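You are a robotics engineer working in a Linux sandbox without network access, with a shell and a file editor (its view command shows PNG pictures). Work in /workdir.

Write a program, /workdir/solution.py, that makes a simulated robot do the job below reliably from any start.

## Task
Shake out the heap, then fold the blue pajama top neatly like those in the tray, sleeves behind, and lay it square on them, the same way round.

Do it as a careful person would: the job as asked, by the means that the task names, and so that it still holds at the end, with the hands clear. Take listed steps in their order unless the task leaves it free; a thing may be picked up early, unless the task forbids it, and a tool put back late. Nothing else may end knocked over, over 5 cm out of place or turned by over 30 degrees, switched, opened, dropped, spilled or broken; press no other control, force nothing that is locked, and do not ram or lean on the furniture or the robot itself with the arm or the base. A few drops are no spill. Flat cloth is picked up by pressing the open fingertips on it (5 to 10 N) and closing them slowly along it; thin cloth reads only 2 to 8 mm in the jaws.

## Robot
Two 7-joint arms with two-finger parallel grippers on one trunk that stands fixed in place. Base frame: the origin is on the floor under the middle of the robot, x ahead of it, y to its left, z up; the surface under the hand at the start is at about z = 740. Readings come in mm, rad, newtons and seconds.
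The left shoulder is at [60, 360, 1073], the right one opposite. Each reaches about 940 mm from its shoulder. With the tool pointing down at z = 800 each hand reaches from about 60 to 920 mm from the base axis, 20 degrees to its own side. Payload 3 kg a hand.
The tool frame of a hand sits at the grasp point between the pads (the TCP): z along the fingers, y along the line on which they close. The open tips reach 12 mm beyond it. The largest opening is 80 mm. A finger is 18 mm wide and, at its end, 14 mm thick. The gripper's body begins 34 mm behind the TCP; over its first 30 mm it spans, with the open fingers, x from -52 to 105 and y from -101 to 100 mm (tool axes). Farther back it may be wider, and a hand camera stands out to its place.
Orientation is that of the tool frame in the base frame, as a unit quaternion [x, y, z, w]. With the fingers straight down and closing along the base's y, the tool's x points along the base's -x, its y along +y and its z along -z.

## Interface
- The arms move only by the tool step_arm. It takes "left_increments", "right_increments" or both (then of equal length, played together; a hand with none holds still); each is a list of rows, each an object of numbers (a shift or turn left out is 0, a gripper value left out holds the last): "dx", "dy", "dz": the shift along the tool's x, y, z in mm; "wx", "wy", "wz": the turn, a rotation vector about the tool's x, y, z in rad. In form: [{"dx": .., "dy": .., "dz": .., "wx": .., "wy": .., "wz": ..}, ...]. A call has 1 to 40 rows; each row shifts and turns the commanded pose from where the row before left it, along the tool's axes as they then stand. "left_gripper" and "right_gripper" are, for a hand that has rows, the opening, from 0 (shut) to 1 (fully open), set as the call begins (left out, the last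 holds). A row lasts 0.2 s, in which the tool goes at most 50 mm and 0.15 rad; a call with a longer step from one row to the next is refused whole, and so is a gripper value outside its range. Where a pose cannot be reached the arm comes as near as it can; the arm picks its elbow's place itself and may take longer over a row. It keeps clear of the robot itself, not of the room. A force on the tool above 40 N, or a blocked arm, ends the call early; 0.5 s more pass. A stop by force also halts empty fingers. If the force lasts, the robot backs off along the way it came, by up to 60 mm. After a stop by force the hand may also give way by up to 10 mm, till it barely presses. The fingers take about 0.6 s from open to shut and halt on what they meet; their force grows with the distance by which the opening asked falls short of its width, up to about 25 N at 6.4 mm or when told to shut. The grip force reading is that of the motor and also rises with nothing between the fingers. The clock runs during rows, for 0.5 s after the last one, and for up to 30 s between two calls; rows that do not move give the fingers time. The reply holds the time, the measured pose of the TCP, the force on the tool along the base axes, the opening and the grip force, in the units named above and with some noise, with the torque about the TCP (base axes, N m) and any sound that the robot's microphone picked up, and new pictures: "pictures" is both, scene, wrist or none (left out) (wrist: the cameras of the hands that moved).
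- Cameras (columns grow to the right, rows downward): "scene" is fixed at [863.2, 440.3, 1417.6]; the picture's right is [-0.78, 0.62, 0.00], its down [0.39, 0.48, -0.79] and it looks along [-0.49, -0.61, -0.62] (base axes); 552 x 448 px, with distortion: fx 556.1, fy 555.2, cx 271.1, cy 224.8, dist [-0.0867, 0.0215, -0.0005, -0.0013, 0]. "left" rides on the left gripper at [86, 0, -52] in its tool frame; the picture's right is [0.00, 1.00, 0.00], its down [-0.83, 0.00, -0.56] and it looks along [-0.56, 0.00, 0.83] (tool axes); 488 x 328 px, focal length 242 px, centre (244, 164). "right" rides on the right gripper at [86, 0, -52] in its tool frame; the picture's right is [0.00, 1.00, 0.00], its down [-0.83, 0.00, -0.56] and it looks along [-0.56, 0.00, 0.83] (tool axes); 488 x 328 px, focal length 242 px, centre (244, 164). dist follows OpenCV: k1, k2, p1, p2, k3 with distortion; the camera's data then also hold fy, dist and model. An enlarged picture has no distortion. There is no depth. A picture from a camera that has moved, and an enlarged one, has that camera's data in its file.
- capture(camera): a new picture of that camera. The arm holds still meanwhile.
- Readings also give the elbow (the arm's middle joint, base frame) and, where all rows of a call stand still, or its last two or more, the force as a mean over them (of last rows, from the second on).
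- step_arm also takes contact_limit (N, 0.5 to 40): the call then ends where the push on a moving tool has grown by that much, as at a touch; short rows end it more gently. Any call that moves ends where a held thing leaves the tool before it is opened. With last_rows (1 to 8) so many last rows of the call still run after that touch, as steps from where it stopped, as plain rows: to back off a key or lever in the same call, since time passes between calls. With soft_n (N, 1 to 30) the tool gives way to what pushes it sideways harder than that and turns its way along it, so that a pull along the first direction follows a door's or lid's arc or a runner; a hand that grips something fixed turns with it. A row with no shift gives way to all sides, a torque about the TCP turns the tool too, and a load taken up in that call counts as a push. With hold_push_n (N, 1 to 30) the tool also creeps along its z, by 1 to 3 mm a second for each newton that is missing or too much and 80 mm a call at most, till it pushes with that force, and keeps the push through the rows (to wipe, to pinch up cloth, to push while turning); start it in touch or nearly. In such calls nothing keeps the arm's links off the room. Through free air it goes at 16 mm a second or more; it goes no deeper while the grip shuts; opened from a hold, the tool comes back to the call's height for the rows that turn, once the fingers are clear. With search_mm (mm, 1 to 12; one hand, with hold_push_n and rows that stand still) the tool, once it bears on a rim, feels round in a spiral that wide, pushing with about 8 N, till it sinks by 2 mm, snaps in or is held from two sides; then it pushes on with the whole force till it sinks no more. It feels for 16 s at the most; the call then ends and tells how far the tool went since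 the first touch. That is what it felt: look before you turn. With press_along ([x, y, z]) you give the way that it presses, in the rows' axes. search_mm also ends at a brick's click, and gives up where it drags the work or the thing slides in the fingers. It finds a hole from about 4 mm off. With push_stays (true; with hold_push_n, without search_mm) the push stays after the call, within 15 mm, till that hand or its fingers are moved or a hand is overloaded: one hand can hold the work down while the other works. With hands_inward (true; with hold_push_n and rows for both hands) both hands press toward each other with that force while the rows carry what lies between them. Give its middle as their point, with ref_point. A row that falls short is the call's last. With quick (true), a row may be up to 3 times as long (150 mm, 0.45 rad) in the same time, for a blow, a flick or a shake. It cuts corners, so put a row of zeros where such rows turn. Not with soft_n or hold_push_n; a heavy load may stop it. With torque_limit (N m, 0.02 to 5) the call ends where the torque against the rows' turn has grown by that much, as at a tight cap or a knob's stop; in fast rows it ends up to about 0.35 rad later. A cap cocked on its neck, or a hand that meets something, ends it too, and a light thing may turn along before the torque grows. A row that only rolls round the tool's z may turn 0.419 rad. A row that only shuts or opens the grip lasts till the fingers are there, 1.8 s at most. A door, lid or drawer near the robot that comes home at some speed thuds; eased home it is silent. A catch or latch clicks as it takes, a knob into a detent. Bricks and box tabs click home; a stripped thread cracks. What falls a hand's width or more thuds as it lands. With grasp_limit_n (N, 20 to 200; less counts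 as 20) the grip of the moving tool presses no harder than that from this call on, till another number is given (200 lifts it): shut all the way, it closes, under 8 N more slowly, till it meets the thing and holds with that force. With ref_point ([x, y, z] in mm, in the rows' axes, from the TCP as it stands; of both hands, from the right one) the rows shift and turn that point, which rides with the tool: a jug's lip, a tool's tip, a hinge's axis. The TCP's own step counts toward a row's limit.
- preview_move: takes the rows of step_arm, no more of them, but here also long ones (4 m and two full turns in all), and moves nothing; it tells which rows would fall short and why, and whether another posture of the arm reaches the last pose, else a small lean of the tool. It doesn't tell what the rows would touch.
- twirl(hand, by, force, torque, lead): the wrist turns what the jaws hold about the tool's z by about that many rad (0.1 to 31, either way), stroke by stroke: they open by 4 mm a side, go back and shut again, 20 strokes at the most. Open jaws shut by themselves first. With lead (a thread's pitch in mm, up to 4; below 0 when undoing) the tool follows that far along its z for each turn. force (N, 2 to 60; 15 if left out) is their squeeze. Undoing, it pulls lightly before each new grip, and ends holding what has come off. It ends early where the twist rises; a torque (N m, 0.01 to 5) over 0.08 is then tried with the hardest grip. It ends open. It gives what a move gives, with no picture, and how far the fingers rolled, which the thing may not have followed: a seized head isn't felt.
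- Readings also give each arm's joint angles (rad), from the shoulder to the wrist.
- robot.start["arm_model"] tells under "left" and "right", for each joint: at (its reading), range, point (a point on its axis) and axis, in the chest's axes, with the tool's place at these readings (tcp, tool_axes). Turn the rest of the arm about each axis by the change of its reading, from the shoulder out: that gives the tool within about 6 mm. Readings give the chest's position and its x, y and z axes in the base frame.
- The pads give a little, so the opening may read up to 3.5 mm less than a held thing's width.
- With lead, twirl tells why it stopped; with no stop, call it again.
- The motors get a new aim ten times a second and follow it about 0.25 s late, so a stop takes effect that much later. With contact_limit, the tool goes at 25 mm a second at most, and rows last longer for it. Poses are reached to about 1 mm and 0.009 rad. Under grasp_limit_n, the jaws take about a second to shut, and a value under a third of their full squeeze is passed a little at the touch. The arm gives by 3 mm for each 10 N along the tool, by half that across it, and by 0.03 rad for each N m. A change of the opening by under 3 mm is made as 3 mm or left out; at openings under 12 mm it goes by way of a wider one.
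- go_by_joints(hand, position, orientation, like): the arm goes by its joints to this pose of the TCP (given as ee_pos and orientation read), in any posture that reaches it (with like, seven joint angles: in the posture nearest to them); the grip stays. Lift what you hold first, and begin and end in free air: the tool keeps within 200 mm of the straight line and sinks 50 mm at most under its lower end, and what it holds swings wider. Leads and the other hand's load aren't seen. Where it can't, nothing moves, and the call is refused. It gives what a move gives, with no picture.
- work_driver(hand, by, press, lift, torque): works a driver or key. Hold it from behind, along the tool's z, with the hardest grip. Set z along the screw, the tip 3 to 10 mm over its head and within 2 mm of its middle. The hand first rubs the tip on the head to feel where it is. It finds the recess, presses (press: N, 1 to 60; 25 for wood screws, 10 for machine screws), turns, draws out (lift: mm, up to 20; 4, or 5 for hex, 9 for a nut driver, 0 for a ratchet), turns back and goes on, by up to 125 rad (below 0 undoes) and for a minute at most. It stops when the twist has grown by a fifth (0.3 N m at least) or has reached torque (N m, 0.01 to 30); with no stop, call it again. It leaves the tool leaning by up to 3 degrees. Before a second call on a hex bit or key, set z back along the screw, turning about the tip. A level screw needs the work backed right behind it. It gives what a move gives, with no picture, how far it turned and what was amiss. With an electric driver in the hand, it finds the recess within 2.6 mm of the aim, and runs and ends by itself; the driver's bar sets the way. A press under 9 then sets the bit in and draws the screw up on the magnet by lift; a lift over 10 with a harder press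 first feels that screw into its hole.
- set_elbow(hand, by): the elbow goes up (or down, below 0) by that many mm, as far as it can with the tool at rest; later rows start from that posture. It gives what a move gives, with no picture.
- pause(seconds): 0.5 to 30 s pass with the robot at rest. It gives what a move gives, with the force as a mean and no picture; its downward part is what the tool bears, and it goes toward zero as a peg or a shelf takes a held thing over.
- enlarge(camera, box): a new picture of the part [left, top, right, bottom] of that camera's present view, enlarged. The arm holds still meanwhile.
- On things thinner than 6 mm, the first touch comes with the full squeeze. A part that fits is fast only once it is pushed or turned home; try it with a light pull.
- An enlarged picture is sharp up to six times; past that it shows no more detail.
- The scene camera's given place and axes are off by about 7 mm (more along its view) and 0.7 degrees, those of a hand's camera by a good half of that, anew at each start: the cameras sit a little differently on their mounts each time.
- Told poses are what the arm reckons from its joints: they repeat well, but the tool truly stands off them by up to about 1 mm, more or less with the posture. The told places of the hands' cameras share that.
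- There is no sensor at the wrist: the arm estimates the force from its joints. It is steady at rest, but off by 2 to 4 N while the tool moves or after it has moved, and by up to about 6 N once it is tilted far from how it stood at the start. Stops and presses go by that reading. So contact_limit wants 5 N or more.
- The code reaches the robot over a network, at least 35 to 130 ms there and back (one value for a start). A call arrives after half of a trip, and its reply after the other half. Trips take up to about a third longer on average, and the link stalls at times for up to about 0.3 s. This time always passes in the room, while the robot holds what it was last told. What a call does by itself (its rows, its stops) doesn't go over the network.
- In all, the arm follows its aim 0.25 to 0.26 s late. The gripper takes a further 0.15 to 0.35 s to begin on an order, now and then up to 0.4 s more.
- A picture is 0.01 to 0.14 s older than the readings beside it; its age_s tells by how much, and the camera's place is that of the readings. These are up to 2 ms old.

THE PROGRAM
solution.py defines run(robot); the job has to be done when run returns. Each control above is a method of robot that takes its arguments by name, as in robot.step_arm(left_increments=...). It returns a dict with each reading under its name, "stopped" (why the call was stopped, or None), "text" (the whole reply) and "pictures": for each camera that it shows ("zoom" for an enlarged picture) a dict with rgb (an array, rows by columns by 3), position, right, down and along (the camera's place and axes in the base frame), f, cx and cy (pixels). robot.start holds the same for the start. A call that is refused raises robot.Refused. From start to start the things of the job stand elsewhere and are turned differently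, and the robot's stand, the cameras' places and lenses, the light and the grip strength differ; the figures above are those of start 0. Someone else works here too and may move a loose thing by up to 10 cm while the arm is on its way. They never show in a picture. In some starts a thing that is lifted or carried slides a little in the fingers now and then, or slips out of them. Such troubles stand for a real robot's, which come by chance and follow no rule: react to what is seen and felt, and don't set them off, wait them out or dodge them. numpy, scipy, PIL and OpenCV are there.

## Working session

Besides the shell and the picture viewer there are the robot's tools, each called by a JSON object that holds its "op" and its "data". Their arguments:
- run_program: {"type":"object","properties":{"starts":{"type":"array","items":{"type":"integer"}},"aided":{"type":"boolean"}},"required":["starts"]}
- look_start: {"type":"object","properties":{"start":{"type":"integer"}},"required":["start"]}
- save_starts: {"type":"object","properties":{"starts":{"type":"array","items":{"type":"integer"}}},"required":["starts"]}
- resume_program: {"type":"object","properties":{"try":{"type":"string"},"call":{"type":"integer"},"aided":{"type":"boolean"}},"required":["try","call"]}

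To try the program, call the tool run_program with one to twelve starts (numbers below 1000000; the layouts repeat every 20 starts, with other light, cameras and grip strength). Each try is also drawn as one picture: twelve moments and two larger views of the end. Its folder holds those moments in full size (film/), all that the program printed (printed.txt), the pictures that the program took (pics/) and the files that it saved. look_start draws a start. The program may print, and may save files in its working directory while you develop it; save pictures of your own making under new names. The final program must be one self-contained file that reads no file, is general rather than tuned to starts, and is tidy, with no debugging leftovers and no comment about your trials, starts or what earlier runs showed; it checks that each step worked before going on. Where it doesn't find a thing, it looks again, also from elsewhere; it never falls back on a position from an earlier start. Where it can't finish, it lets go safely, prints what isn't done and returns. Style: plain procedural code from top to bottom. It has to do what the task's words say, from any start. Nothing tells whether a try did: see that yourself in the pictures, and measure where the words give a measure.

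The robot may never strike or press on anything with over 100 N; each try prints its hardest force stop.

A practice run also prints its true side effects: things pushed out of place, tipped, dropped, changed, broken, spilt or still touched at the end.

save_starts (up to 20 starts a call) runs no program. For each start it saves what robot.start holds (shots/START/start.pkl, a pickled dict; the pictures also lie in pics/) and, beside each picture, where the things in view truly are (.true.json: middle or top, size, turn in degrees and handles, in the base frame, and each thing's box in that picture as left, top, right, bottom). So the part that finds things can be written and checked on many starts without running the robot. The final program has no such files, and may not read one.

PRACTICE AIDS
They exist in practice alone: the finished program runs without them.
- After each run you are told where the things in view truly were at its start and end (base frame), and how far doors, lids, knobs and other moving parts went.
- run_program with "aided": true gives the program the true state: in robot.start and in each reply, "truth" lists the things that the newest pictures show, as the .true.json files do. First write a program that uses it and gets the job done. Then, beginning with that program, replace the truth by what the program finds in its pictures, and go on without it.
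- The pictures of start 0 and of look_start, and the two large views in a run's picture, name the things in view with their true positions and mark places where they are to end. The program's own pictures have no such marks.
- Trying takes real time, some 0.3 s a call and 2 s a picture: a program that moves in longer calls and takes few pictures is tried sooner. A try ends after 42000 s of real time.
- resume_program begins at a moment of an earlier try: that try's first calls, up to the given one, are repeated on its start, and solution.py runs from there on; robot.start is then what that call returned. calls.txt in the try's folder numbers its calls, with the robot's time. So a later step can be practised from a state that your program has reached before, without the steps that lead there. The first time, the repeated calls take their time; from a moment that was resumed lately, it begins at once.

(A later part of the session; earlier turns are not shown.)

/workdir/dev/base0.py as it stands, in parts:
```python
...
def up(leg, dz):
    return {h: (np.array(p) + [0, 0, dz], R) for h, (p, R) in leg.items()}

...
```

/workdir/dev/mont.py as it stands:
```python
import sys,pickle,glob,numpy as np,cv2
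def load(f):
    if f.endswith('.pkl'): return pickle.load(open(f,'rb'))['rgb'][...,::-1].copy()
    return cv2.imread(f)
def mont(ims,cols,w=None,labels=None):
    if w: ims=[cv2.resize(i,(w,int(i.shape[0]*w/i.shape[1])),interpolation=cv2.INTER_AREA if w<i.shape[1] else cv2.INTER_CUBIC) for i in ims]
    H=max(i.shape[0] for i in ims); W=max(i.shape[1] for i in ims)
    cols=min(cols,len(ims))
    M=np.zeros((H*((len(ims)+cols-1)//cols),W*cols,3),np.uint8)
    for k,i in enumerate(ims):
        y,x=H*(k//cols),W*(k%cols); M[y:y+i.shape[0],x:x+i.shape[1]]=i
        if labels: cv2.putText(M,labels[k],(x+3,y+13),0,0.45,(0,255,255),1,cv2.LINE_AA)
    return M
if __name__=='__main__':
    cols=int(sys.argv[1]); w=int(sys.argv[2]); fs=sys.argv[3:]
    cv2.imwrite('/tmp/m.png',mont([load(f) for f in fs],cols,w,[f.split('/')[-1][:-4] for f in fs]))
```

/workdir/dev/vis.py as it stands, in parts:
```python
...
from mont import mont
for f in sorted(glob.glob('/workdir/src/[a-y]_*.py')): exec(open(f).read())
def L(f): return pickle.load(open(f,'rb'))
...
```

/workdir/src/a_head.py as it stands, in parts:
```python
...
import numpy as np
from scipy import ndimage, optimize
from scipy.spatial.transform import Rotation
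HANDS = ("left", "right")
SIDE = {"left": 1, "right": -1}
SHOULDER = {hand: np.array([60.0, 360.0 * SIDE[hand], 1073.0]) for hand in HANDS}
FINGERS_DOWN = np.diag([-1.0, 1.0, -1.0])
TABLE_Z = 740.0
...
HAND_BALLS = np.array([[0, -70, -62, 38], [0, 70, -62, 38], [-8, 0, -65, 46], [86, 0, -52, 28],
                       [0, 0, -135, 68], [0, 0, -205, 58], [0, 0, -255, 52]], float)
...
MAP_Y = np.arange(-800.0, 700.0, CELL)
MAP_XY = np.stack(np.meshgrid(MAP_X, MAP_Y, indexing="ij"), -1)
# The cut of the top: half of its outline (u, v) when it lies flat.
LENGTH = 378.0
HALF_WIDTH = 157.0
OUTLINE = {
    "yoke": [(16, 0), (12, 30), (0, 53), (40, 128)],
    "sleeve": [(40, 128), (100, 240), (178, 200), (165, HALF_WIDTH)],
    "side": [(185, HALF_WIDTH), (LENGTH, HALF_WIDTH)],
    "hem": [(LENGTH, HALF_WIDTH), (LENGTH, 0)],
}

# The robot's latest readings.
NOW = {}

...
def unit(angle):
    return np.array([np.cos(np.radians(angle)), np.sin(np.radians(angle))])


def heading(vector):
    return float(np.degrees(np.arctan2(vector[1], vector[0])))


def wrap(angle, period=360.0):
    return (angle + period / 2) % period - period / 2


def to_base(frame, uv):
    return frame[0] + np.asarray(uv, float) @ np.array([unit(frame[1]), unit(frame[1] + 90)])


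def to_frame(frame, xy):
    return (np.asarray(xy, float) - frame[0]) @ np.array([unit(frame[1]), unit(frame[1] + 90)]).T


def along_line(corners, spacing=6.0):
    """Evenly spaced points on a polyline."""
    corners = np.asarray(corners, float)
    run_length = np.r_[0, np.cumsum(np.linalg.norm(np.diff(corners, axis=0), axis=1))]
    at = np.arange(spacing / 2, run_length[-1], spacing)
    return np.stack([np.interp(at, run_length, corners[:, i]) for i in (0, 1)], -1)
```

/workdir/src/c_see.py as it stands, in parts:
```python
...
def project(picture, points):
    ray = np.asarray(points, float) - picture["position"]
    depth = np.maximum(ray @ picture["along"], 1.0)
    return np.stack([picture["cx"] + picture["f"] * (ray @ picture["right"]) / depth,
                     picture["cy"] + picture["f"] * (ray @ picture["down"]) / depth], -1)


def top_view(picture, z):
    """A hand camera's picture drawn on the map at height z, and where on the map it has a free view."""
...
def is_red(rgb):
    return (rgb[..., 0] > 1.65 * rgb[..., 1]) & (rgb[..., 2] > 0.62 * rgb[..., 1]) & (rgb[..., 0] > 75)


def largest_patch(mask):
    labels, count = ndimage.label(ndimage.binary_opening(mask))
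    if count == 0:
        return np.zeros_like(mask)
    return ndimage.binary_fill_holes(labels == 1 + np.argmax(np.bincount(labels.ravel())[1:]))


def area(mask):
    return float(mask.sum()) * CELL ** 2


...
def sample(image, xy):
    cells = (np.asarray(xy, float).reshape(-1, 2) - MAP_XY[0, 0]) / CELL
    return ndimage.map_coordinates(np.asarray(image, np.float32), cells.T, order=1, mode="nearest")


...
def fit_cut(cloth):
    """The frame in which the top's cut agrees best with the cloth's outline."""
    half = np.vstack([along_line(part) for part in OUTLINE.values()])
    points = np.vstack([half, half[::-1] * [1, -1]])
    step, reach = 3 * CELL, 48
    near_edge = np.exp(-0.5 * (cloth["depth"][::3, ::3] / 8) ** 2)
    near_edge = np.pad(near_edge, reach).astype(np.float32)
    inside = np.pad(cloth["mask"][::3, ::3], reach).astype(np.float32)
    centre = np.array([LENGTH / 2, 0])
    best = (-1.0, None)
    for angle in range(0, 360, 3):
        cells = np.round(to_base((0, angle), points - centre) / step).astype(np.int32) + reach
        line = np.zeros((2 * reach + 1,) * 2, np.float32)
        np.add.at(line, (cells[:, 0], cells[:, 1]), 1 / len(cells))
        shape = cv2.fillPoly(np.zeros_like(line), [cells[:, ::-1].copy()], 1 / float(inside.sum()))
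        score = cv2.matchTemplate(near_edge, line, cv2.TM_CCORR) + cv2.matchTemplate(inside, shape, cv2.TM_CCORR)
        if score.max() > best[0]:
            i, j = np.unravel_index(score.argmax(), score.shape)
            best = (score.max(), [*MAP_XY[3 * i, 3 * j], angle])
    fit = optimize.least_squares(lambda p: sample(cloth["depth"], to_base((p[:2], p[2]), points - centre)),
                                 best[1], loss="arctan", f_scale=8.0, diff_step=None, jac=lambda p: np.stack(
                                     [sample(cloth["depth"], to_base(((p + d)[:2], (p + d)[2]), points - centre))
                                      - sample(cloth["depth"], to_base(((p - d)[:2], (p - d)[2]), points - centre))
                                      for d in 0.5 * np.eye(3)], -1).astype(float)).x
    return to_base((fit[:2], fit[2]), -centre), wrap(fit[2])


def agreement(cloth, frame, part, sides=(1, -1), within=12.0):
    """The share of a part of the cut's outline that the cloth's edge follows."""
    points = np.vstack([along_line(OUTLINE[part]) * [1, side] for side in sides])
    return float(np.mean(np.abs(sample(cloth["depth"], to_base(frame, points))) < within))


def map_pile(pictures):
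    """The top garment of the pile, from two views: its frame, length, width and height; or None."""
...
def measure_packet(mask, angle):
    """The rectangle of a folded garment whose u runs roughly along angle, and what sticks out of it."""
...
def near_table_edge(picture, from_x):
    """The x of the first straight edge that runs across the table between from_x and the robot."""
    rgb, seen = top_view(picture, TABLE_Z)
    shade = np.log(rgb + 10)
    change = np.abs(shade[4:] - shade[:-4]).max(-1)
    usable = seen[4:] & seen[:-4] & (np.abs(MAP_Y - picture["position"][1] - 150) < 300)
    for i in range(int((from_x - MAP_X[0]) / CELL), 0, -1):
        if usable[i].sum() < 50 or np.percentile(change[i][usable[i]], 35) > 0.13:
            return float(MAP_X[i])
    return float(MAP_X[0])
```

View /tmp/m.png

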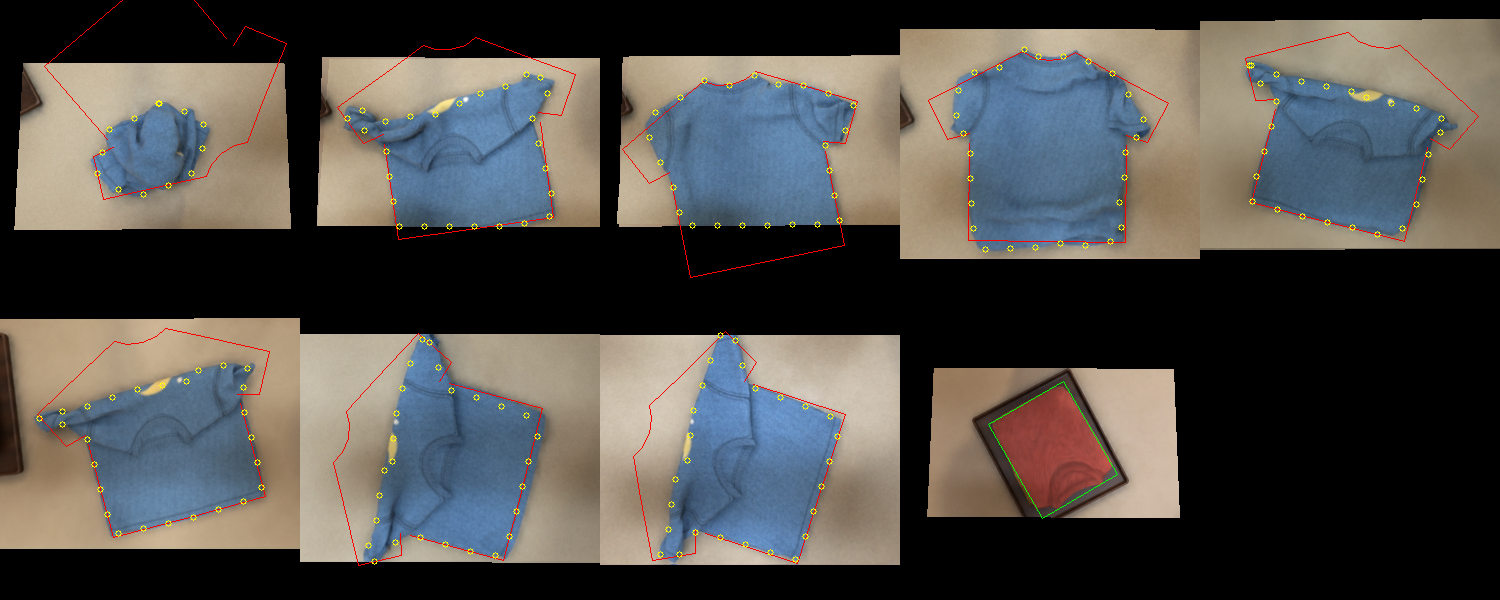

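```bash
cd /workdir/src; sed -i 's/^LENGTH = 378.0/LENGTH = 390.0/' a_head.py; cat > b_move.py <<'EOF'

# ---------------------------------------------------------------- moving

def lean_matrix(lean):
    lean = np.asarray(lean, float)
    turn = np.stack([lean[..., 1], -lean[..., 0], np.zeros(lean.shape[:-1])], -1)
    return Rotation.from_rotvec(turn, degrees=True).as_matrix()


def tool_axes(pose):
    pose = np.asarray(pose, float)
    yaw = Rotation.from_rotvec(pose[..., 3:4] * [0, 0, 1], degrees=True).as_matrix()
    return lean_matrix(pose[..., 4:]) @ yaw @ FINGERS_DOWN


def pose_of(hand):
    axes = Rotation.from_quat(NOW[hand + "_orientation"]).as_matrix()
    lean = np.degrees(np.arccos(np.clip(-axes[2, 2], -1, 1))) * unit(heading(axes[:, 2]))
    yaw = heading(-(lean_matrix(lean).T @ axes)[:, 0])
    return np.array([*NOW[hand + "_ee_pos"], wrap(yaw + 70 * SIDE[hand]) - 70 * SIDE[hand], *lean])


def shifted(poses, shift):
    return {hand: pose + np.r_[shift, 0, 0, 0] for hand, pose in poses.items()}


def raised(poses, by):
    return shifted(poses, [0, 0, by])


def strain(hand, poses):
    """How awkward each pose is for the arm: too far, too near, or with the wrist wound up."""
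    fingers = tool_axes(poses)[..., 2]
    wrist = poses[..., :3] - 207 * fingers - SHOULDER[hand]
    along = np.sum(wrist * fingers, -1)
    reach = np.hypot(along, np.sqrt(np.maximum(np.sum(wrist ** 2, -1) - along ** 2, 0)) - 88)
    bearing = np.degrees(np.arctan2(wrist[..., 1], wrist[..., 0]))
    wind = np.abs(SIDE[hand] * (poses[..., 3] - bearing) + 45)
    return ((np.maximum(reach - 640, 0) / 20) ** 3 + (np.maximum(wind - 120, 0) / 12) ** 3
            + (np.maximum(300 - np.linalg.norm(wrist[..., :2], axis=-1), 0) / 20) ** 2
            + np.sum(poses[..., 4:] ** 2, -1) / 25 ** 2)


def easiest(options, costs):
    """The cheapest of each hand's optional poses such that the two hands keep clear of each other."""
    if len(options) == 1:
        return {hand: poses[np.argmin(costs[hand])] for hand, poses in options.items()}
    left, right = ((options[hand][:, None, :3] + HAND_BALLS[:, :3] @ tool_axes(options[hand]).transpose(0, 2, 1))
                   for hand in HANDS)
    apart = spatial.distance.cdist(left.reshape(-1, 3), right.reshape(-1, 3))
    apart = apart.reshape(len(left), len(HAND_BALLS), len(right), len(HAND_BALLS))
    clearance = (apart - HAND_BALLS[:, 3, None, None] - HAND_BALLS[:, 3]).min(axis=(1, 3))
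    total = costs["left"][:, None] + costs["right"] + (np.maximum(70 - clearance, 0) / 15) ** 3
    i, j = np.unravel_index(total.argmin(), total.shape)
    return {"left": options["left"][i], "right": options["right"][j]}


def carrying_poses(places, yaws):
    """Poses at these places and yaws, leaning only as far as reach and room demand."""
    leans = [(a, b) for a in range(-36, 37, 6) for b in range(-36, 37, 6) if np.hypot(a, b) < 40]
    options = {hand: np.array([[*place, yaws[hand], *lean] for lean in leans]) for hand, place in places.items()}
    return easiest(options, {hand: strain(hand, poses) for hand, poses in options.items()})


def pinching_poses(places, closing, slack, afterwards=None):
    """Poses with both fingertips level that close along the given heading, give or take the slack.

    afterwards holds (place, turn) for each hand: where it has to go next, and turned by how much.
    """
    options, costs = {}, {}
    for hand, place in places.items():
        yaws = wrap(closing + np.arange(0, 360, 15) + 70 * SIDE[hand]) - 70 * SIDE[hand]
        poses = np.array([[*place, yaw, *(pitch * unit(yaw))] for yaw in yaws for pitch in range(-32, 33, 8)])
        costs[hand] = strain(hand, poses) + (wrap(poses[:, 3] + 90 - closing, 180) / slack) ** 2
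        if afterwards:
            place, turn = afterwards[hand]
            wind = np.abs(SIDE[hand] * (poses[:, 3] + turn - heading(place[:2] - SHOULDER[hand][:2])) + 45)
            costs[hand] += (np.maximum(wind - 105, 0) / 12) ** 3
        options[hand] = poses
    return easiest(options, costs)


def play(robot, paths, grip=None, **settings):
    """One step_arm call that takes each hand through its poses; returns why it stopped, or None."""
    for hand, path in paths.items():
        path = np.array([pose_of(hand), *path])
        axes = tool_axes(path)
        shifts = np.einsum("nij,ni->nj", axes[:-1], np.diff(path[:, :3], axis=0))
        turns = Rotation.from_matrix(axes[:-1].transpose(0, 2, 1) @ axes[1:]).as_rotvec()
        settings[hand + "_increments"] = [dict(zip(("dx", "dy", "dz", "wx", "wy", "wz"), row))
                                          for row in np.round(np.hstack([shifts, turns]), 5).tolist()]
        if grip is not None:
            settings[hand + "_gripper"] = grip / 80.0
    NOW.update(robot.step_arm(**settings))
    return NOW["stopped"]


def hold_still(robot, hands, rows, **settings):
    return play(robot, {hand: [pose_of(hand)] * rows for hand in hands}, **settings)


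def rows_through(waypoints, step):
    paths = {hand: [pose_of(hand)] for hand in waypoints[0]}
    for goal in waypoints:
        changes = [goal[hand] - path[-1] for hand, path in paths.items()]
        count = max(max(np.linalg.norm(c[:3]) / step, np.linalg.norm(c[3:]) / 7.5) for c in changes)
        for hand, path in paths.items():
            path.extend(np.linspace(path[-1], goal[hand], int(count) + 2)[1:])
    return {hand: path[1:] for hand, path in paths.items()}


def move(robot, *waypoints, step=45.0, **settings):
    """Take the hands through the waypoints; raises RuntimeError if they don't get there."""
    paths = rows_through(waypoints, step)
    while any(paths.values()):
        part = {hand: path[:40] for hand, path in paths.items()}
        stopped = play(robot, part, **settings)
        if stopped:
            raise RuntimeError(stopped)
        for hand, path in part.items():
            if np.linalg.norm(pose_of(hand)[:3] - path[-1][:3]) > 15:
                raise RuntimeError(f"the {hand} hand fell short of its goal")
        paths = {hand: path[40:] for hand, path in paths.items()}


def raise_elbows(robot):
    """Bring an elbow that has swung out to the side back up, away from the walls."""
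    for hand in HANDS:
        sideways = unit(heading(pose_of(hand)[:2] - SHOULDER[hand][:2]) + 90)
        if abs((np.array(NOW[hand + "_elbow"]) - SHOULDER[hand])[:2] @ sideways) > 120:
            NOW.update(robot.set_elbow(hand=hand, by=250))

EOF
sed -i 's/import ndimage, optimize/import ndimage, optimize, spatial/' a_head.py
cat > d_look.py <<'EOF'

# ---------------------------------------------------------------- looking

def close_up(robot, hand, picture, points):
    """An enlarged picture of the part of a hand camera's view that holds these points."""
    pixels = project(picture, points)
    rows, columns = picture["rgb"].shape[:2]
    low = np.clip(pixels.min(0) - 12, 0, [columns - 60, rows - 60])
    high = np.clip(pixels.max(0) + 12, low + 60, [columns, rows])
    return robot.enlarge(camera=hand, box=[int(value) for value in (*low, *high)])["pictures"]["zoom"]


def look_at_cloth(robot, near, z=TABLE_Z + 4):
    """Map the top with both hand cameras from above, from other places too if it isn't wholly in view."""
    others = [(560, 0), (560, 200), (560, -200)]
    cloth = None
    for _ in range(4):
        x, y = np.clip(near, [430, -130], [560, 130])
        poses = {hand: np.array([x, y + 165 * SIDE[hand], 1170, -90 * SIDE[hand], 0,
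                                 np.clip((near[1] - y) / 9, -20, 20) + 8 * SIDE[hand]]) for hand in HANDS}
        move(robot, poses, grip=80, pictures="wrist")
        pictures = NOW["pictures"]
        cloth = map_cloth([pictures[hand] for hand in HANDS], z)
        if cloth and cloth["whole"]:
            edge = np.c_[cloth["border"], np.full(len(cloth["border"]), z)]
            cloth = map_cloth([close_up(robot, hand, pictures[hand], edge) for hand in HANDS], z) or cloth
            break
        near = cloth["middle"] if cloth else others.pop() if others else near
    raise_elbows(robot)
    if cloth is None:
        raise RuntimeError("the blue top is nowhere to be seen")
    return cloth


def picture_from(robot, hand, pose):
    move(robot, {hand: np.array(pose, float)}, grip=80, pictures="wrist")
    return NOW["pictures"][hand]


def look_at_pile(robot, near=None):
    """Find the pile and measure it from two places; also returns the pictures."""
    searches = [("right", -360, -20), ("right", -360, 0), ("left", 360, -20), ("left", 360, 0)]
    while True:
        if near is not None:
            hand = "left" if near[1] > 0 else "right"
            x = np.clip(near[0] + 60, 400, 620)
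            pictures = [picture_from(robot, hand, [x, near[1] + SIDE[hand] * dy, 1050, 0, -26 + (near[0] + 60 - x) / 7, 0])
                        for dy in (-140, 20)]
            pile = map_pile(pictures)
            if pile and pile["fill"] > 0.85:
                pile["middle"] = to_base(pile["frame"], [pile["length"] / 2, 0])
                return pile
        if not searches:
            raise RuntimeError("the pile in the tray is nowhere to be seen")
        hand, y, lean = searches.pop(0)
        rgb, seen = top_view(picture_from(robot, hand, [480, y, 1190, 0, lean, 0]), TABLE_Z + 40)
        patch = largest_patch(is_red(rgb) & seen)
        near = MAP_XY[patch].mean(0) if area(patch) > 8000 else None

EOF
cat > e_work.py <<'EOF'

# ---------------------------------------------------------------- handling cloth

def holds(hand):
    return NOW[hand + "_finger_gap"] > 0.9


def pinch(robot, poses, opening, thickness=4.0):
    """Press the open fingertips on the cloth and close them along it."""
    move(robot, raised(poses, 110), grip=opening, pictures="wrist")
    move(robot, raised(poses, 25 + thickness), raised(poses, thickness), step=30)
    hold_still(robot, poses, 2, hold_push_n=7)
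    hold_still(robot, poses, 1, hold_push_n=7, grip=0, pictures="both")
    if not all(holds(hand) for hand in poses):
        raise RuntimeError("the fingers closed on no cloth")


def let_go(robot, hands, away=(0, 0), opening=40):
    hold_still(robot, hands, 1, grip=opening, pictures="both")
    poses = {hand: pose_of(hand) for hand in hands}
    move(robot, shifted(poses, [*away, 12]), shifted(poses, [*away, 100]))


def shake(robot):
    poses = {hand: pose_of(hand) for hand in HANDS}
    across = 25 * unit(heading(poses["left"] - poses["right"]) + 90)
    beats = [[*across, 70], [0, 0, -15]] * 3 + [[0, 0, 0]]
    stopped = play(robot, {hand: [shifted(poses, beat)[hand] for beat in beats] for hand in HANDS}, quick=True, pictures="both")
    if stopped:
        raise RuntimeError(stopped)


def laying_path(ends, drops, direction, surface, drag=40.0):
    """Places that trail hanging cloth down onto a surface, heading in a direction, till the hands are at their ends.

    drops tells how far the cloth hangs down below each hand.
    """
    least = min(drops.values())
    path = []
    for left_to_go, slope in ((1, 90), (0.85, 85), (0.5, 70), (0.25, 45), (0, 0)):
        places = {}
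        for hand, end in ends.items():
            more = drops[hand] - least
            back = (least + drag) * left_to_go + more * (1 - unit(slope)[0])
            places[hand] = np.r_[end - back * unit(direction), surface + 26 + (least - 10) * left_to_go + more * unit(slope)[1]]
        path.append(places)
    return path


def corner_near(cloth, point, outward, inset):
    """A place to pinch: inset from the cloth's tip that points outward near the given point."""
    edge = cloth["border"]
    distance = np.linalg.norm(edge - point, axis=1)
    edge = edge[distance < distance.min() + 45]
    return inside_tip(cloth, edge[np.argmax(edge @ outward)], inset)


def inside_tip(cloth, tip, inset):
    points = MAP_XY[cloth["mask"]]
    return tip + inset * unit(heading(points[np.linalg.norm(points - tip, axis=1) < 45].mean(0) - tip))


def room_left(scene, points):
    """How far the points keep from the tray and from the table's near edge."""
    pile = scene["pile"]
    u, v = np.moveaxis(to_frame((pile["middle"], pile["frame"][1]), points), -1, 0)
    from_tray = np.maximum(np.abs(u) - pile["length"] / 2, np.abs(v) - pile["width"] / 2) - 40
    return np.minimum(from_tray, points[..., 0] - scene["edge"]).min(-1)


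def far_or_near(hand, places):
    distance = np.linalg.norm(places[..., :2] - SHOULDER[hand][:2], axis=-1)
    return np.sum((np.maximum(distance - 680, 0) / 60) ** 3 + (np.maximum(380 - distance, 0) / 50) ** 3, -1)


def plan_spread(scene, grips, drops, direction):
    """Where to lay the top down flat so that it has room and both hands reach all that they have to.

    grips are the (u, v) that the hands hold, direction is the way it is trailed, from its u axis.
    """
    origins = MAP_XY[::8, ::8].reshape(-1, 1, 2)
    outline = np.vstack([np.array(part) * [1, side] for part in OUTLINE.values() for side in (1, -1)])
    best = (np.inf, None)
    for angle in (*range(-90, -50, 10), *range(60, 91, 10)):
        ends = {hand: to_base((0, angle), uv) for hand, uv in grips.items()}
        if abs(wrap(heading(ends["left"] - ends["right"]) - 90)) > 85:
            continue
        path = laying_path(ends, drops, angle + direction, TABLE_Z)
        cost = (np.maximum(30 - room_left(scene, origins + to_base((0, angle), outline)), 0) / 10) ** 3
        for hand in HANDS:
            fold_grip = CUFF_GRIP if SIDE[hand] * angle < 0 else HEM_GRIP
            cost += far_or_near(hand, origins + to_base((0, angle), fold_grip * [[1, 1], [1, -1]]))
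            cost += 0.4 * far_or_near(hand, origins + np.array([path[0][hand][:2], path[-1][hand][:2]]))
        if cost.min() < best[0]:
            best = (cost.min(), (origins[cost.argmin(), 0], angle))
    return best[1]


def spread_by(robot, scene, cloth, frame, spots, drops, direction, closing):
    """Pick the top up at two spots, shake it and trail it down flat, face down."""
    mirror = [1, -1] if area(cloth["print"]) > 1200 else [1, 1]
    order = sorted((0, 1), key=lambda i: spots[i][1], reverse=True)
    spots = {hand: spots[i] for hand, i in zip(HANDS, order)}
    drops = {hand: drops[i] for hand, i in zip(HANDS, order)}
    grips = {hand: to_frame(frame, spot) * mirror for hand, spot in spots.items()}
    goal = plan_spread(scene, grips, drops, direction * mirror[1])
    ends = {hand: to_base(goal, uv) for hand, uv in grips.items()}
    turn = (wrap(heading(ends["left"] - ends["right"]) - 90) - wrap(heading(spots["left"] - spots["right"]) - 90))
    poses = pinching_poses({hand: [*spot, TABLE_Z + 14] for hand, spot in spots.items()}, closing, 60,
                           {hand: (end, turn) for hand, end in ends.items()})
    note("spread", goal, turn, grips, poses)
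    pinch(robot, poses, 44)
    way = goal[1] + direction * mirror[1]
    path = laying_path(ends, drops, way, TABLE_Z)
    yaws = {hand: pose[3] + turn for hand, pose in poses.items()}
    aloft = {hand: np.r_[path[2][hand][:2], path[0][hand][2] + 20] for hand in HANDS}
    between = carrying_poses({hand: np.r_[spots[hand], 0] + (sum(aloft.values()) / 2 - np.r_[sum(spots.values()) / 2, 0]) * [0.6, 0.6, 0]
                              + [0, 0, aloft[hand][2] - 90] for hand in HANDS}, {hand: pose[3] for hand, pose in poses.items()})
    move(robot, raised(poses, 40), between, carrying_poses(aloft, yaws), grip=0)
    if P["shake"]:
        shake(robot)
    move(robot, carrying_poses(path[0], yaws), pictures="both")
    move(robot, *[carrying_poses(places, yaws) for places in path[1:]], step=40)
    let_go(robot, HANDS, 20 * unit(way))
    return to_base(goal, [LENGTH / 2, 0])


def shake_out_heap(robot, scene, cloth):
    """Take crumpled cloth by two outer tips, pull it taut in the air, shake it and trail it down."""
    edge = cloth["border"]
    apart = spatial.distance.cdist(edge, edge)
    tips = sorted(edge[list(np.unravel_index(apart.argmax(), apart.shape))], key=lambda tip: -tip[1])
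    places = {hand: [*inside_tip(cloth, tip, P["inset"]), TABLE_Z + 14] for hand, tip in zip(HANDS, tips)}
    across = heading(tips[0] - tips[1]) - 90
    poses = pinching_poses(places, across, 40)
    note("heap", tips, poses)
    pinch(robot, poses, 50)
    y = next(y for y in sorted(range(-300, 301, 10), key=abs)
             if room_left(scene, np.array([[x, y + dy] for x in (420, 520, 620) for dy in (-230, 0, 230)])) > 0)
    yaws = {hand: -90 * SIDE[hand] for hand in HANDS}

    def abreast(x, z, half):
        return carrying_poses({hand: [x, y + SIDE[hand] * half, z] for hand in HANDS}, yaws)

    half = max(np.linalg.norm(tips[0] - tips[1]) / 2 - 30, 95)
    move(robot, raised(poses, 80), abreast(560, 1120, half), grip=0)
    play(robot, rows_through([abreast(560, 1120, 300)], 10), contact_limit=5)
    half = (pose_of("left")[1] - pose_of("right")[1]) / 2 - 5
    move(robot, abreast(560, 1120, half))
    shake(robot)
    x = max(scene["edge"] + 50, 340)
    move(robot, abreast(x + 350, 1090, half), abreast(x + 300, 1020, half), abreast(x + 20, TABLE_Z + 40, half),
         abreast(x, TABLE_Z + 26, half - 10))
    let_go(robot, HANDS)
    return np.array([x + 140, y])


def spread_out(robot, scene, near):
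    """Shake the top out till it lies flat and face down with both sleeves spread; returns its map and frame."""
    for _ in range(5):
        cloth = look_at_cloth(robot, near)
        frame = fit_cut(cloth)
        hem, body, yoke = (agreement(cloth, frame, part) for part in ("hem", "side", "yoke"))
        sleeves = {side: agreement(cloth, frame, "sleeve", [side], 18) for side in (1, -1)}
        note("state", frame, area(cloth["mask"]), area(cloth["print"]), hem, body, yoke, sleeves)
        hem_corners = {side: corner_near(cloth, to_base(frame, [LENGTH, side * HALF_WIDTH]),
                                         unit(frame[1] + 45 * side), 22) for side in (1, -1)}
        if min(hem, body, yoke) > 0.7 and min(sleeves.values()) > 0.75:
            return cloth, frame
        if yoke > 0.6 and hem + body > 1.0:
            side = max(sleeves, key=lambda side: sleeves[side] + 0.1 * side * unit(frame[1] + 90)[0])
            cuff = corner_near(cloth, to_base(frame, CUFF_GRIP * [0.8, side]), unit(frame[1] + 105 * side), 20)
            spots = [cuff, hem_corners[side]]
            drops = [abs(to_frame(frame, spot)[1]) + 235 for spot in spots]
            near = spread_by(robot, scene, cloth, frame, spots, drops, 90 * side, frame[1] + 90)
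        elif hem + body > 1.3:
            near = spread_by(robot, scene, cloth, frame, list(hem_corners.values()), [LENGTH - 20] * 2, 0, frame[1])
        else:
            near = shake_out_heap(robot, scene, cloth)
    raise RuntimeError("the top would not lie flat")


def fold_over(robot, spots, line, inward, opening, thickness, pile_up):
    """Pinch the cloth at the spots and turn it over the line through a point, toward the heading inward."""
    poses = pinching_poses({hand: [*spot, TABLE_Z + 14] for hand, spot in spots.items()}, inward, 15)
    note("fold", spots, line, inward, poses)
    pinch(robot, poses, opening, thickness)
    yaws = {hand: pose[3] for hand, pose in poses.items()}
    waypoints = []
    for angle in (35, 70, 110, 145, 180):
        places = {}
        for hand, spot in spots.items():
            radius = (line - spot) @ unit(inward) - opening / 2
            places[hand] = np.r_[spot + radius * (1 - unit(angle)[0]) * unit(inward),
                                 TABLE_Z + 16 + 0.75 * radius * unit(angle)[1] + pile_up * angle / 180]
        waypoints.append(carrying_poses(places, yaws))
    move(robot, *waypoints, step=20, grip=0, pictures="both")
    let_go(robot, list(spots), 45 * unit(inward))


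def fold_up(robot, scene, cloth, frame):
    width, length = scene["pile"]["width"] + 6, scene["pile"]["length"] + 6
    cuff_hand, hem_hand = HANDS if frame[1] < 0 else HANDS[::-1]
    near_side = 1 if frame[1] > 0 else -1
    for side in (near_side, -near_side):
        hem = corner_near(cloth, to_base(frame, [LENGTH, side * HALF_WIDTH]), unit(frame[1] + 45 * side), 22)
        cuff = corner_near(cloth, to_base(frame, CUFF_GRIP * [0.8, side]), unit(frame[1] + 95 * side), 20)
        fold_over(robot, {cuff_hand: cuff, hem_hand: hem}, to_base(frame, [0, side * (width / 2 + 4)]),
                  frame[1] - 90 * side, P["op"], 4, 16)
        cloth = look_at_cloth(robot, cloth["middle"])
        if side == near_side:
            frame = refit(cloth, frame, -side)
            note("refit", frame)
    strip = measure_packet(cloth["mask"], frame[1])
    note("strip", strip)
    frame = strip["frame"]
    if P["two"]:
        spots = sorted(to_base(frame, [[strip["length"] - 16, v] for v in (68, -68)]), key=lambda spot: -spot[1])
        spots = dict(zip(HANDS, spots))
    else:
        spots = {hem_hand: to_base(frame, [strip["length"] - 16, 0])}
        move(robot, {cuff_hand: np.array([420, 380 * SIDE[cuff_hand], 1000, -90 * SIDE[cuff_hand], 0, 0])})
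    fold_over(robot, spots, to_base(frame, [length + 7, 0]), frame[1] + 180, 44, 8, 26)
    cloth = look_at_cloth(robot, cloth["middle"], TABLE_Z + 10)
    packet = measure_packet(cloth["mask"], frame[1])
    note("packet", packet)
    return packet


def lay_on_pile(robot, scene, packet):
    pile = scene["pile"]
    hand, other = HANDS if pile["middle"][1] > 0 else HANDS[::-1]
    opening, inset = P["top"], P["tin"]
    spot = to_base(packet["frame"], [packet["length"] - inset, 0])
    drop = packet["length"] - inset - opening / 2
    way = pile["frame"][1]
    end = to_base(pile["frame"], [drop + (pile["length"] - packet["length"]) / 2, 0])
    turn = wrap(way + 180 - packet["frame"][1])
    poses = pinching_poses({hand: [*spot, TABLE_Z + 14]}, packet["frame"][1], 3, {hand: (end, turn)})
    note("carry", poses, turn, end)
    move(robot, {other: np.array([420, 380 * SIDE[other], 1000, -90 * SIDE[other], 0, -25 * SIDE[other]]), hand: raised(poses, 200)[hand]})
    pinch(robot, poses, opening, 12)
    yaws = {hand: poses[hand][3] + turn}
    path = [carrying_poses(places, yaws) for places in laying_path({hand: end}, {hand: drop}, way, pile["z"], 30)]
    path[-1][hand][4:] = -P["lean"] * unit(way)
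    path[-2][hand][4:] = -P["lean"] * unit(way)
    move(robot, shifted(poses, [*(-80 * unit(packet["frame"][1])), drop + 100]), step=25, grip=0, pictures="both")
    robot.capture(camera=other)
    move(robot, {**raised(path[0], 30), other: np.array([330, pile["middle"][1] + 380, 950, -65, *(30 * unit(-65))])}, step=25, pictures="both")
    move(robot, *path[:3], step=20, pictures="both")
    robot.capture(camera=other)
    move(robot, *path[3:], step=20, pictures="both")
    robot.capture(camera=other)
    let_go(robot, [hand], 45 * unit(way), 50)
    robot.capture(camera=other)
    x, y = pile["middle"]
    picture = picture_from(robot, hand, [x + 40, y, 1050, 0, -26, 0])
    cloth = map_cloth([picture], pile["z"] + 12)
    note("final", measure_packet(cloth["mask"], way), pile)
    close_up(robot, hand, picture, np.c_[cloth["border"], np.full(len(cloth["border"]), 830)])


def run(robot):
    NOW.update(robot.start)
    pile = look_at_pile(robot)
    picture = picture_from(robot, "left", [450, 250, 1150, 0, -30, 0])
    scene = {"pile": pile, "edge": near_table_edge(picture, pile["middle"][0])}
    note("scene", scene)
    cloth, frame = spread_out(robot, scene, np.array([560, 0]))
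    packet = fold_up(robot, scene, cloth, frame)
    lay_on_pile(robot, scene, packet)
EOF
python3 - <<'EOF'
s=open('/workdir/src/c_see.py').read()
a=s.index('    fit = optimize.least_squares'); b=s.index('def agreement')
s=s[:a]+'''    middle, angle = best[1]
    return settle(cloth, (to_base((middle, angle), -centre), angle), points)


def settle(cloth, frame, points, scale=8.0):
    """Shift and turn a frame a little so that these (u, v) come to lie on the cloth's edge."""
    centre = points.mean(0)

    def misses(p):
        return sample(cloth["depth"], to_base((p[:2], p[2]), points - centre)).astype(float)

    def slopes(p):
        return np.stack([misses(p + nudge) - misses(p - nudge) for nudge in 0.5 * np.eye(3)], -1)

    fit = optimize.least_squares(misses, np.r_[to_base(frame, centre), frame[1]], slopes, loss="arctan", f_scale=scale).x
    return to_base((fit[:2], fit[2]), -centre), wrap(fit[2])


def refit(cloth, frame, side):
    """The top's frame when only this side of it still lies spread."""
    points = np.vstack([along_line(OUTLINE[part]) * [1, half] for part in ("yoke", "side", "hem") for half in (1, -1)])
    points = points[points[:, 1] * side > -65]
    return settle(cloth, settle(cloth, frame, points, 30.0), points)


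'''+s[b:]
s=s.replace("best = (score.max(), [*MAP_XY[3 * i, 3 * j], angle])","best = (score.max(), (MAP_XY[3 * i, 3 * j], angle))")
s=s.replace('(np.abs(MAP_Y - picture["position"][1] - 150) < 300)','(np.abs(MAP_Y - picture["position"][1]) < 220)')
open('/workdir/src/c_see.py','w').write(s)
EOF
cat > ../dev/hook.py <<'EOF'


# ---- development wrapper
import pickle, time, traceback
CAMS = __CAMS__
_T0 = time.time(); _N = [0]
def _f(a):
    if isinstance(a, dict): return "{" + " ".join(f"{k}:{_f(v)}" for k, v in a.items() if k not in ("mask", "depth", "border", "print", "cloth")) + "}"
    if isinstance(a, (list, tuple, np.ndarray)): return "[" + " ".join(_f(v) for v in a) + "]"
    if isinstance(a, (float, np.floating)): return ("%.2f" if abs(a) < 3 else "%.0f") % a if a else "0"
    return str(a)
def note(*a):
    open("log.txt", "a").write("#%d t%.0f " % (_N[0], NOW.get("clock", 0)) + " ".join(_f(x) for x in a) + "\n")
print = lambda *a: note("PRINT", *a)
class _Spy:
    def __init__(s, r): s.r = r; s.start = r.start; s.Refused = r.Refused
    def __getattr__(s, n):
        def call(**kw):
            out = getattr(s.r, n)(**kw); _N[0] += 1
            rows = max([len(v) for k, v in kw.items() if k.endswith("increments")] + [0])
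            t = "#%d t%.1f r%.0f %s %d %s stop=%s\n" % (_N[0], out.get("clock", -1), time.time() - _T0, n, rows, _f({k: v for k, v in kw.items() if not k.endswith("increments")}), out["stopped"])
            if "left_ee_pos" in out and n not in ("capture", "enlarge"):
                for h in HANDS: t += "    %s %s F%s gap %s %s q%s el%s\n" % (h[0], out[h + "_ee_pos"], _f(out[h + "_contact_force"]), out[h + "_finger_gap"], out[h + "_grip_force"], np.round(out[h + "_joint angles"], 1).tolist(), _f(out[h + "_elbow"]))
                t += "".join("    ! " + l + "\n" for l in out["text"].split("\n") if not l.startswith(("left_", "right_", "clock", "chest", "left joints", "right joints")))
            for b in out.get("truth") or []:
                if b["name"].startswith("blue"): t += "    T " + _f({k: b[k] for k in ("own_corners", "neck", "lies_open", "top_z", "corners")}) + "\n"
            open("trace.txt", "a").write(t)
            for c, p in (out.get("pictures") or {}).items():
                p["id"] = "%03d%s" % (_N[0], c[0])
                cv2.imwrite("p%s.png" % p["id"], p["rgb"][..., ::-1]); pickle.dump({k: v for k, v in p.items() if k != "rgb"}, open("p%s.pkl" % p["id"], "wb"))
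            return out
        return call
_mc = map_cloth
def map_cloth(pictures, z):
    c = _mc(pictures, z)
    open("maps.txt", "a").write("%s %s\n" % (z, " ".join(p["id"] for p in pictures)))
    return c
_run = run
P = {}
def run(robot):
    NOW.update(robot.start)
    k = -1
    if "scene" in (robot.start.get("pictures") or {}):
        k = min(CAMS, key=lambda i: np.linalg.norm(robot.start["pictures"]["scene"]["position"] - CAMS[i]))
    P.update(variant(k)); note("variant", k, P)
    try: (globals().get("dev_run") or _run)(_Spy(robot))
    except Exception: note("EXC", traceback.format_exc()[-700:])
    note("real", time.time() - _T0)
EOF
cat > ../dev/build.py <<'EOF'
import glob,sys,re
s="".join(open(f).read() for f in sorted(glob.glob('/workdir/src/[a-y]_*.py')))
if sys.argv[1]=='final':
    s="".join(l for l in s.splitlines(True) if not re.match(r'\s*note\(',l) and '# DEV' not in l)
else:
    cams=re.search(r'CAMS = (.*)',open('/workdir/dev/base0.py').read()).group(1)
    s+=open('/workdir/dev/hook.py').read().replace('__CAMS__',cams)+open(sys.argv[1]).read()
open('/workdir/solution.py','w').write(s); compile(s,'solution.py','exec')
EOF
cat > ../dev/v1.py <<'EOF'
def variant(k):
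    i = [0, 3, 7, 12, 2, 8, 14, 16, 19, 4].index(k)
    return dict(inset=[18, 24][i % 2], shake=i % 3 != 0, op=[40, 30][i // 2 % 2], two=i % 3 == 1, top=[50, 66][i // 5], tin=[15, 22][i // 5], lean=[25, 0, 35, 25][i % 4])
EOF
cd ..; python3 dev/build.py dev/v1.py; cat >> dev/vis.py <<'EOF'
def note(*a): print(*a)
def PIC(d,i):
    p=L(f'{d}/p{i}.pkl'); p['rgb']=cv2.imread(f'{d}/p{i}.png')[...,::-1].copy(); return p
EOF
cat > /tmp/t.py <<'EOF'
import os; os.chdir('/tmp')
exec(open('/workdir/solution.py').read())
import builtins,glob
def note(*a): builtins.print(" ".join(_f(x) for x in a))
P.update(variant(3))
NOW.update(pickle.load(open('/workdir/shots/0/start.pkl','rb')))
class R:
    def step_arm(s,**kw):
        o={'stopped':None}
        for h in HANDS:
            p=np.array(NOW[h+'_ee_pos']); A=Rotation.from_quat(NOW[h+'_orientation']).as_matrix()
            rows=kw.get(h+'_increments',[]); assert len(rows)<=40
            for r in rows:
                v=list(r.values()); assert kw.get('quick') or (np.linalg.norm(v[:3])<=50 and np.linalg.norm(v[3:])<=.15),v
                p=p+A@v[:3]; A=A@Rotation.from_rotvec(v[3:]).as_matrix()
            o[h+'_ee_pos']=p; o[h+'_orientation']=Rotation.from_matrix(A).as_quat()
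        NOW.update(o); note('   ',[(pose_of(h),strain(h,pose_of(h))) for h in HANDS])
        return o
    def capture(s,**k): pass
c=_mc([pickle.load(open(f,'rb')) for f in glob.glob('/workdir/runs/007_start12/a?z.pkl')],744); F=fit_cut(c)
for mid,edge in (([478,-188],275),([547,-437],335)):
    pile=dict(middle=np.array(mid),frame=(np.array(mid)+[108,0],180),length=216,width=174,z=785); scene=dict(pile=pile,edge=edge)
    hc=[corner_near(c,to_base(F,[LENGTH,s*HALF_WIDTH]),unit(F[1]+45*s),22) for s in (1,-1)]
    spread_by(R(),scene,c,F,hc,[370]*2,0,F[1])
note=lambda *a:None
shake_out_heap(R(),scene,c); refit(c,F,1)
F=(np.array([500,250]),-80)
spread_by(R(),scene,c,F,list(to_base(F,[CUFF_GRIP,HEM_GRIP])),[450,370],90,10)
fold_over(R(),dict(zip(HANDS,to_base(F,[CUFF_GRIP,HEM_GRIP]))),to_base(F,[0,95]),-170,40,4,16)
try: lay_on_pile(R(),scene,dict(frame=F,length=224))
except KeyError as e: builtins.print('ok',e)
EOF
python3 - <<'EOF'
s=open('/workdir/src/a_head.py').read()
s=s.replace("\n# The robot's latest","CUFF_GRIP = np.array([125.0, 222.0])\nHEM_GRIP = np.array([LENGTH - 16, HALF_WIDTH - 16])\n\n# The robot's latest")
open('/workdir/src/a_head.py','w').write(s)
EOF
python3 dev/build.py dev/v1.py; python3 /tmp/t.py
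```

```text
spread [[520 368] -80] -66 {left:[363 123] right:[369 -143]} {left:[687 159 754 -104 0 0] right:[630 -102 754 76 0 0]}
    [[[687 159 864 -104 0 0] 0] [[630 -102 864 76 -0.00 -0.00] 0.00]]
    [[[687 159 758 -104 0 0] 0] [[630 -102 758 76 -0.00 -0.00] 0.00]]
    [[[687 159 758 -104 0 0] 0] [[630 -102 758 76 -0.00 -0.00] 0.00]]
    [[[687 159 758 -104 0 0] 0] [[630 -102 758 76 -0.00 -0.00] 0.00]]
    [[[669 234 1146 -170 0 0] 0] [[408 181 1146 10 0.00 -0.00] 0.00]]
    [[[669 234 1146 -170 0 0] 0] [[408 181 1146 10 0.00 -0.00] 0.00]]
    [[[633 436 1126 -170 -0.00 12] 0.56] [[372 383 1126 10 12 30] 1.71]]
    [[[705 32 766 -170 -0.00 -0.00] 0.00] [[443 -20 766 10 -0.00 0.00] 0.00]]
    [[[705 32 766 -170 -0.00 -0.00] 0.00] [[443 -20 766 10 -0.00 0.00] 0.00]]
    [[[708 12 866 -170 -0.00 -0.00] 0.05] [[447 -40 866 10 -0.00 0.00] 0.00]]
spread [[568 288] -80] -66 {left:[363 123] right:[369 -143]} {left:[687 159 754 -104 0 0] right:[630 -102 754 76 0 0]}
    [[[687 159 864 -104 -0.00 -0.00] 0.00] [[630 -102 864 76 -0.00 0.00] 0.00]]
    [[[687 159 758 -104 0.00 0.00] 0.00] [[630 -102 758 76 0.00 -0.00] 0.00]]
    [[[687 159 758 -104 0.00 0.00] 0.00] [[630 -102 758 76 0.00 -0.00] 0.00]]
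    [[[687 159 758 -104 0.00 0.00] 0.00] [[630 -102 758 76 0.00 -0.00] 0.00]]
    [[[717 154 1146 -170 6 -0.00] 0.06] [[456 101 1146 10 0.00 0.00] 0.00]]
    [[[717 154 1146 -170 6 -0.00] 0.06] [[456 101 1146 10 0.00 0.00] 0.00]]
    [[[681 356 1126 -170 -0.00 0.00] 0.06] [[420 303 1126 10 6 18] 0.59]]
    [[[753 -48 766 -170 24 -12] 1.39] [[491 -100 766 10 -0.00 -0.00] 0.00]]
    [[[753 -48 766 -170 24 -12] 1.39] [[491 -100 766 10 -0.00 -0.00] 0.00]]
    [[[756 -68 866 -170 24 -12] 1.22] [[495 -120 866 10 -0.00 -0.00] 0.00]]
ok 'id'
```

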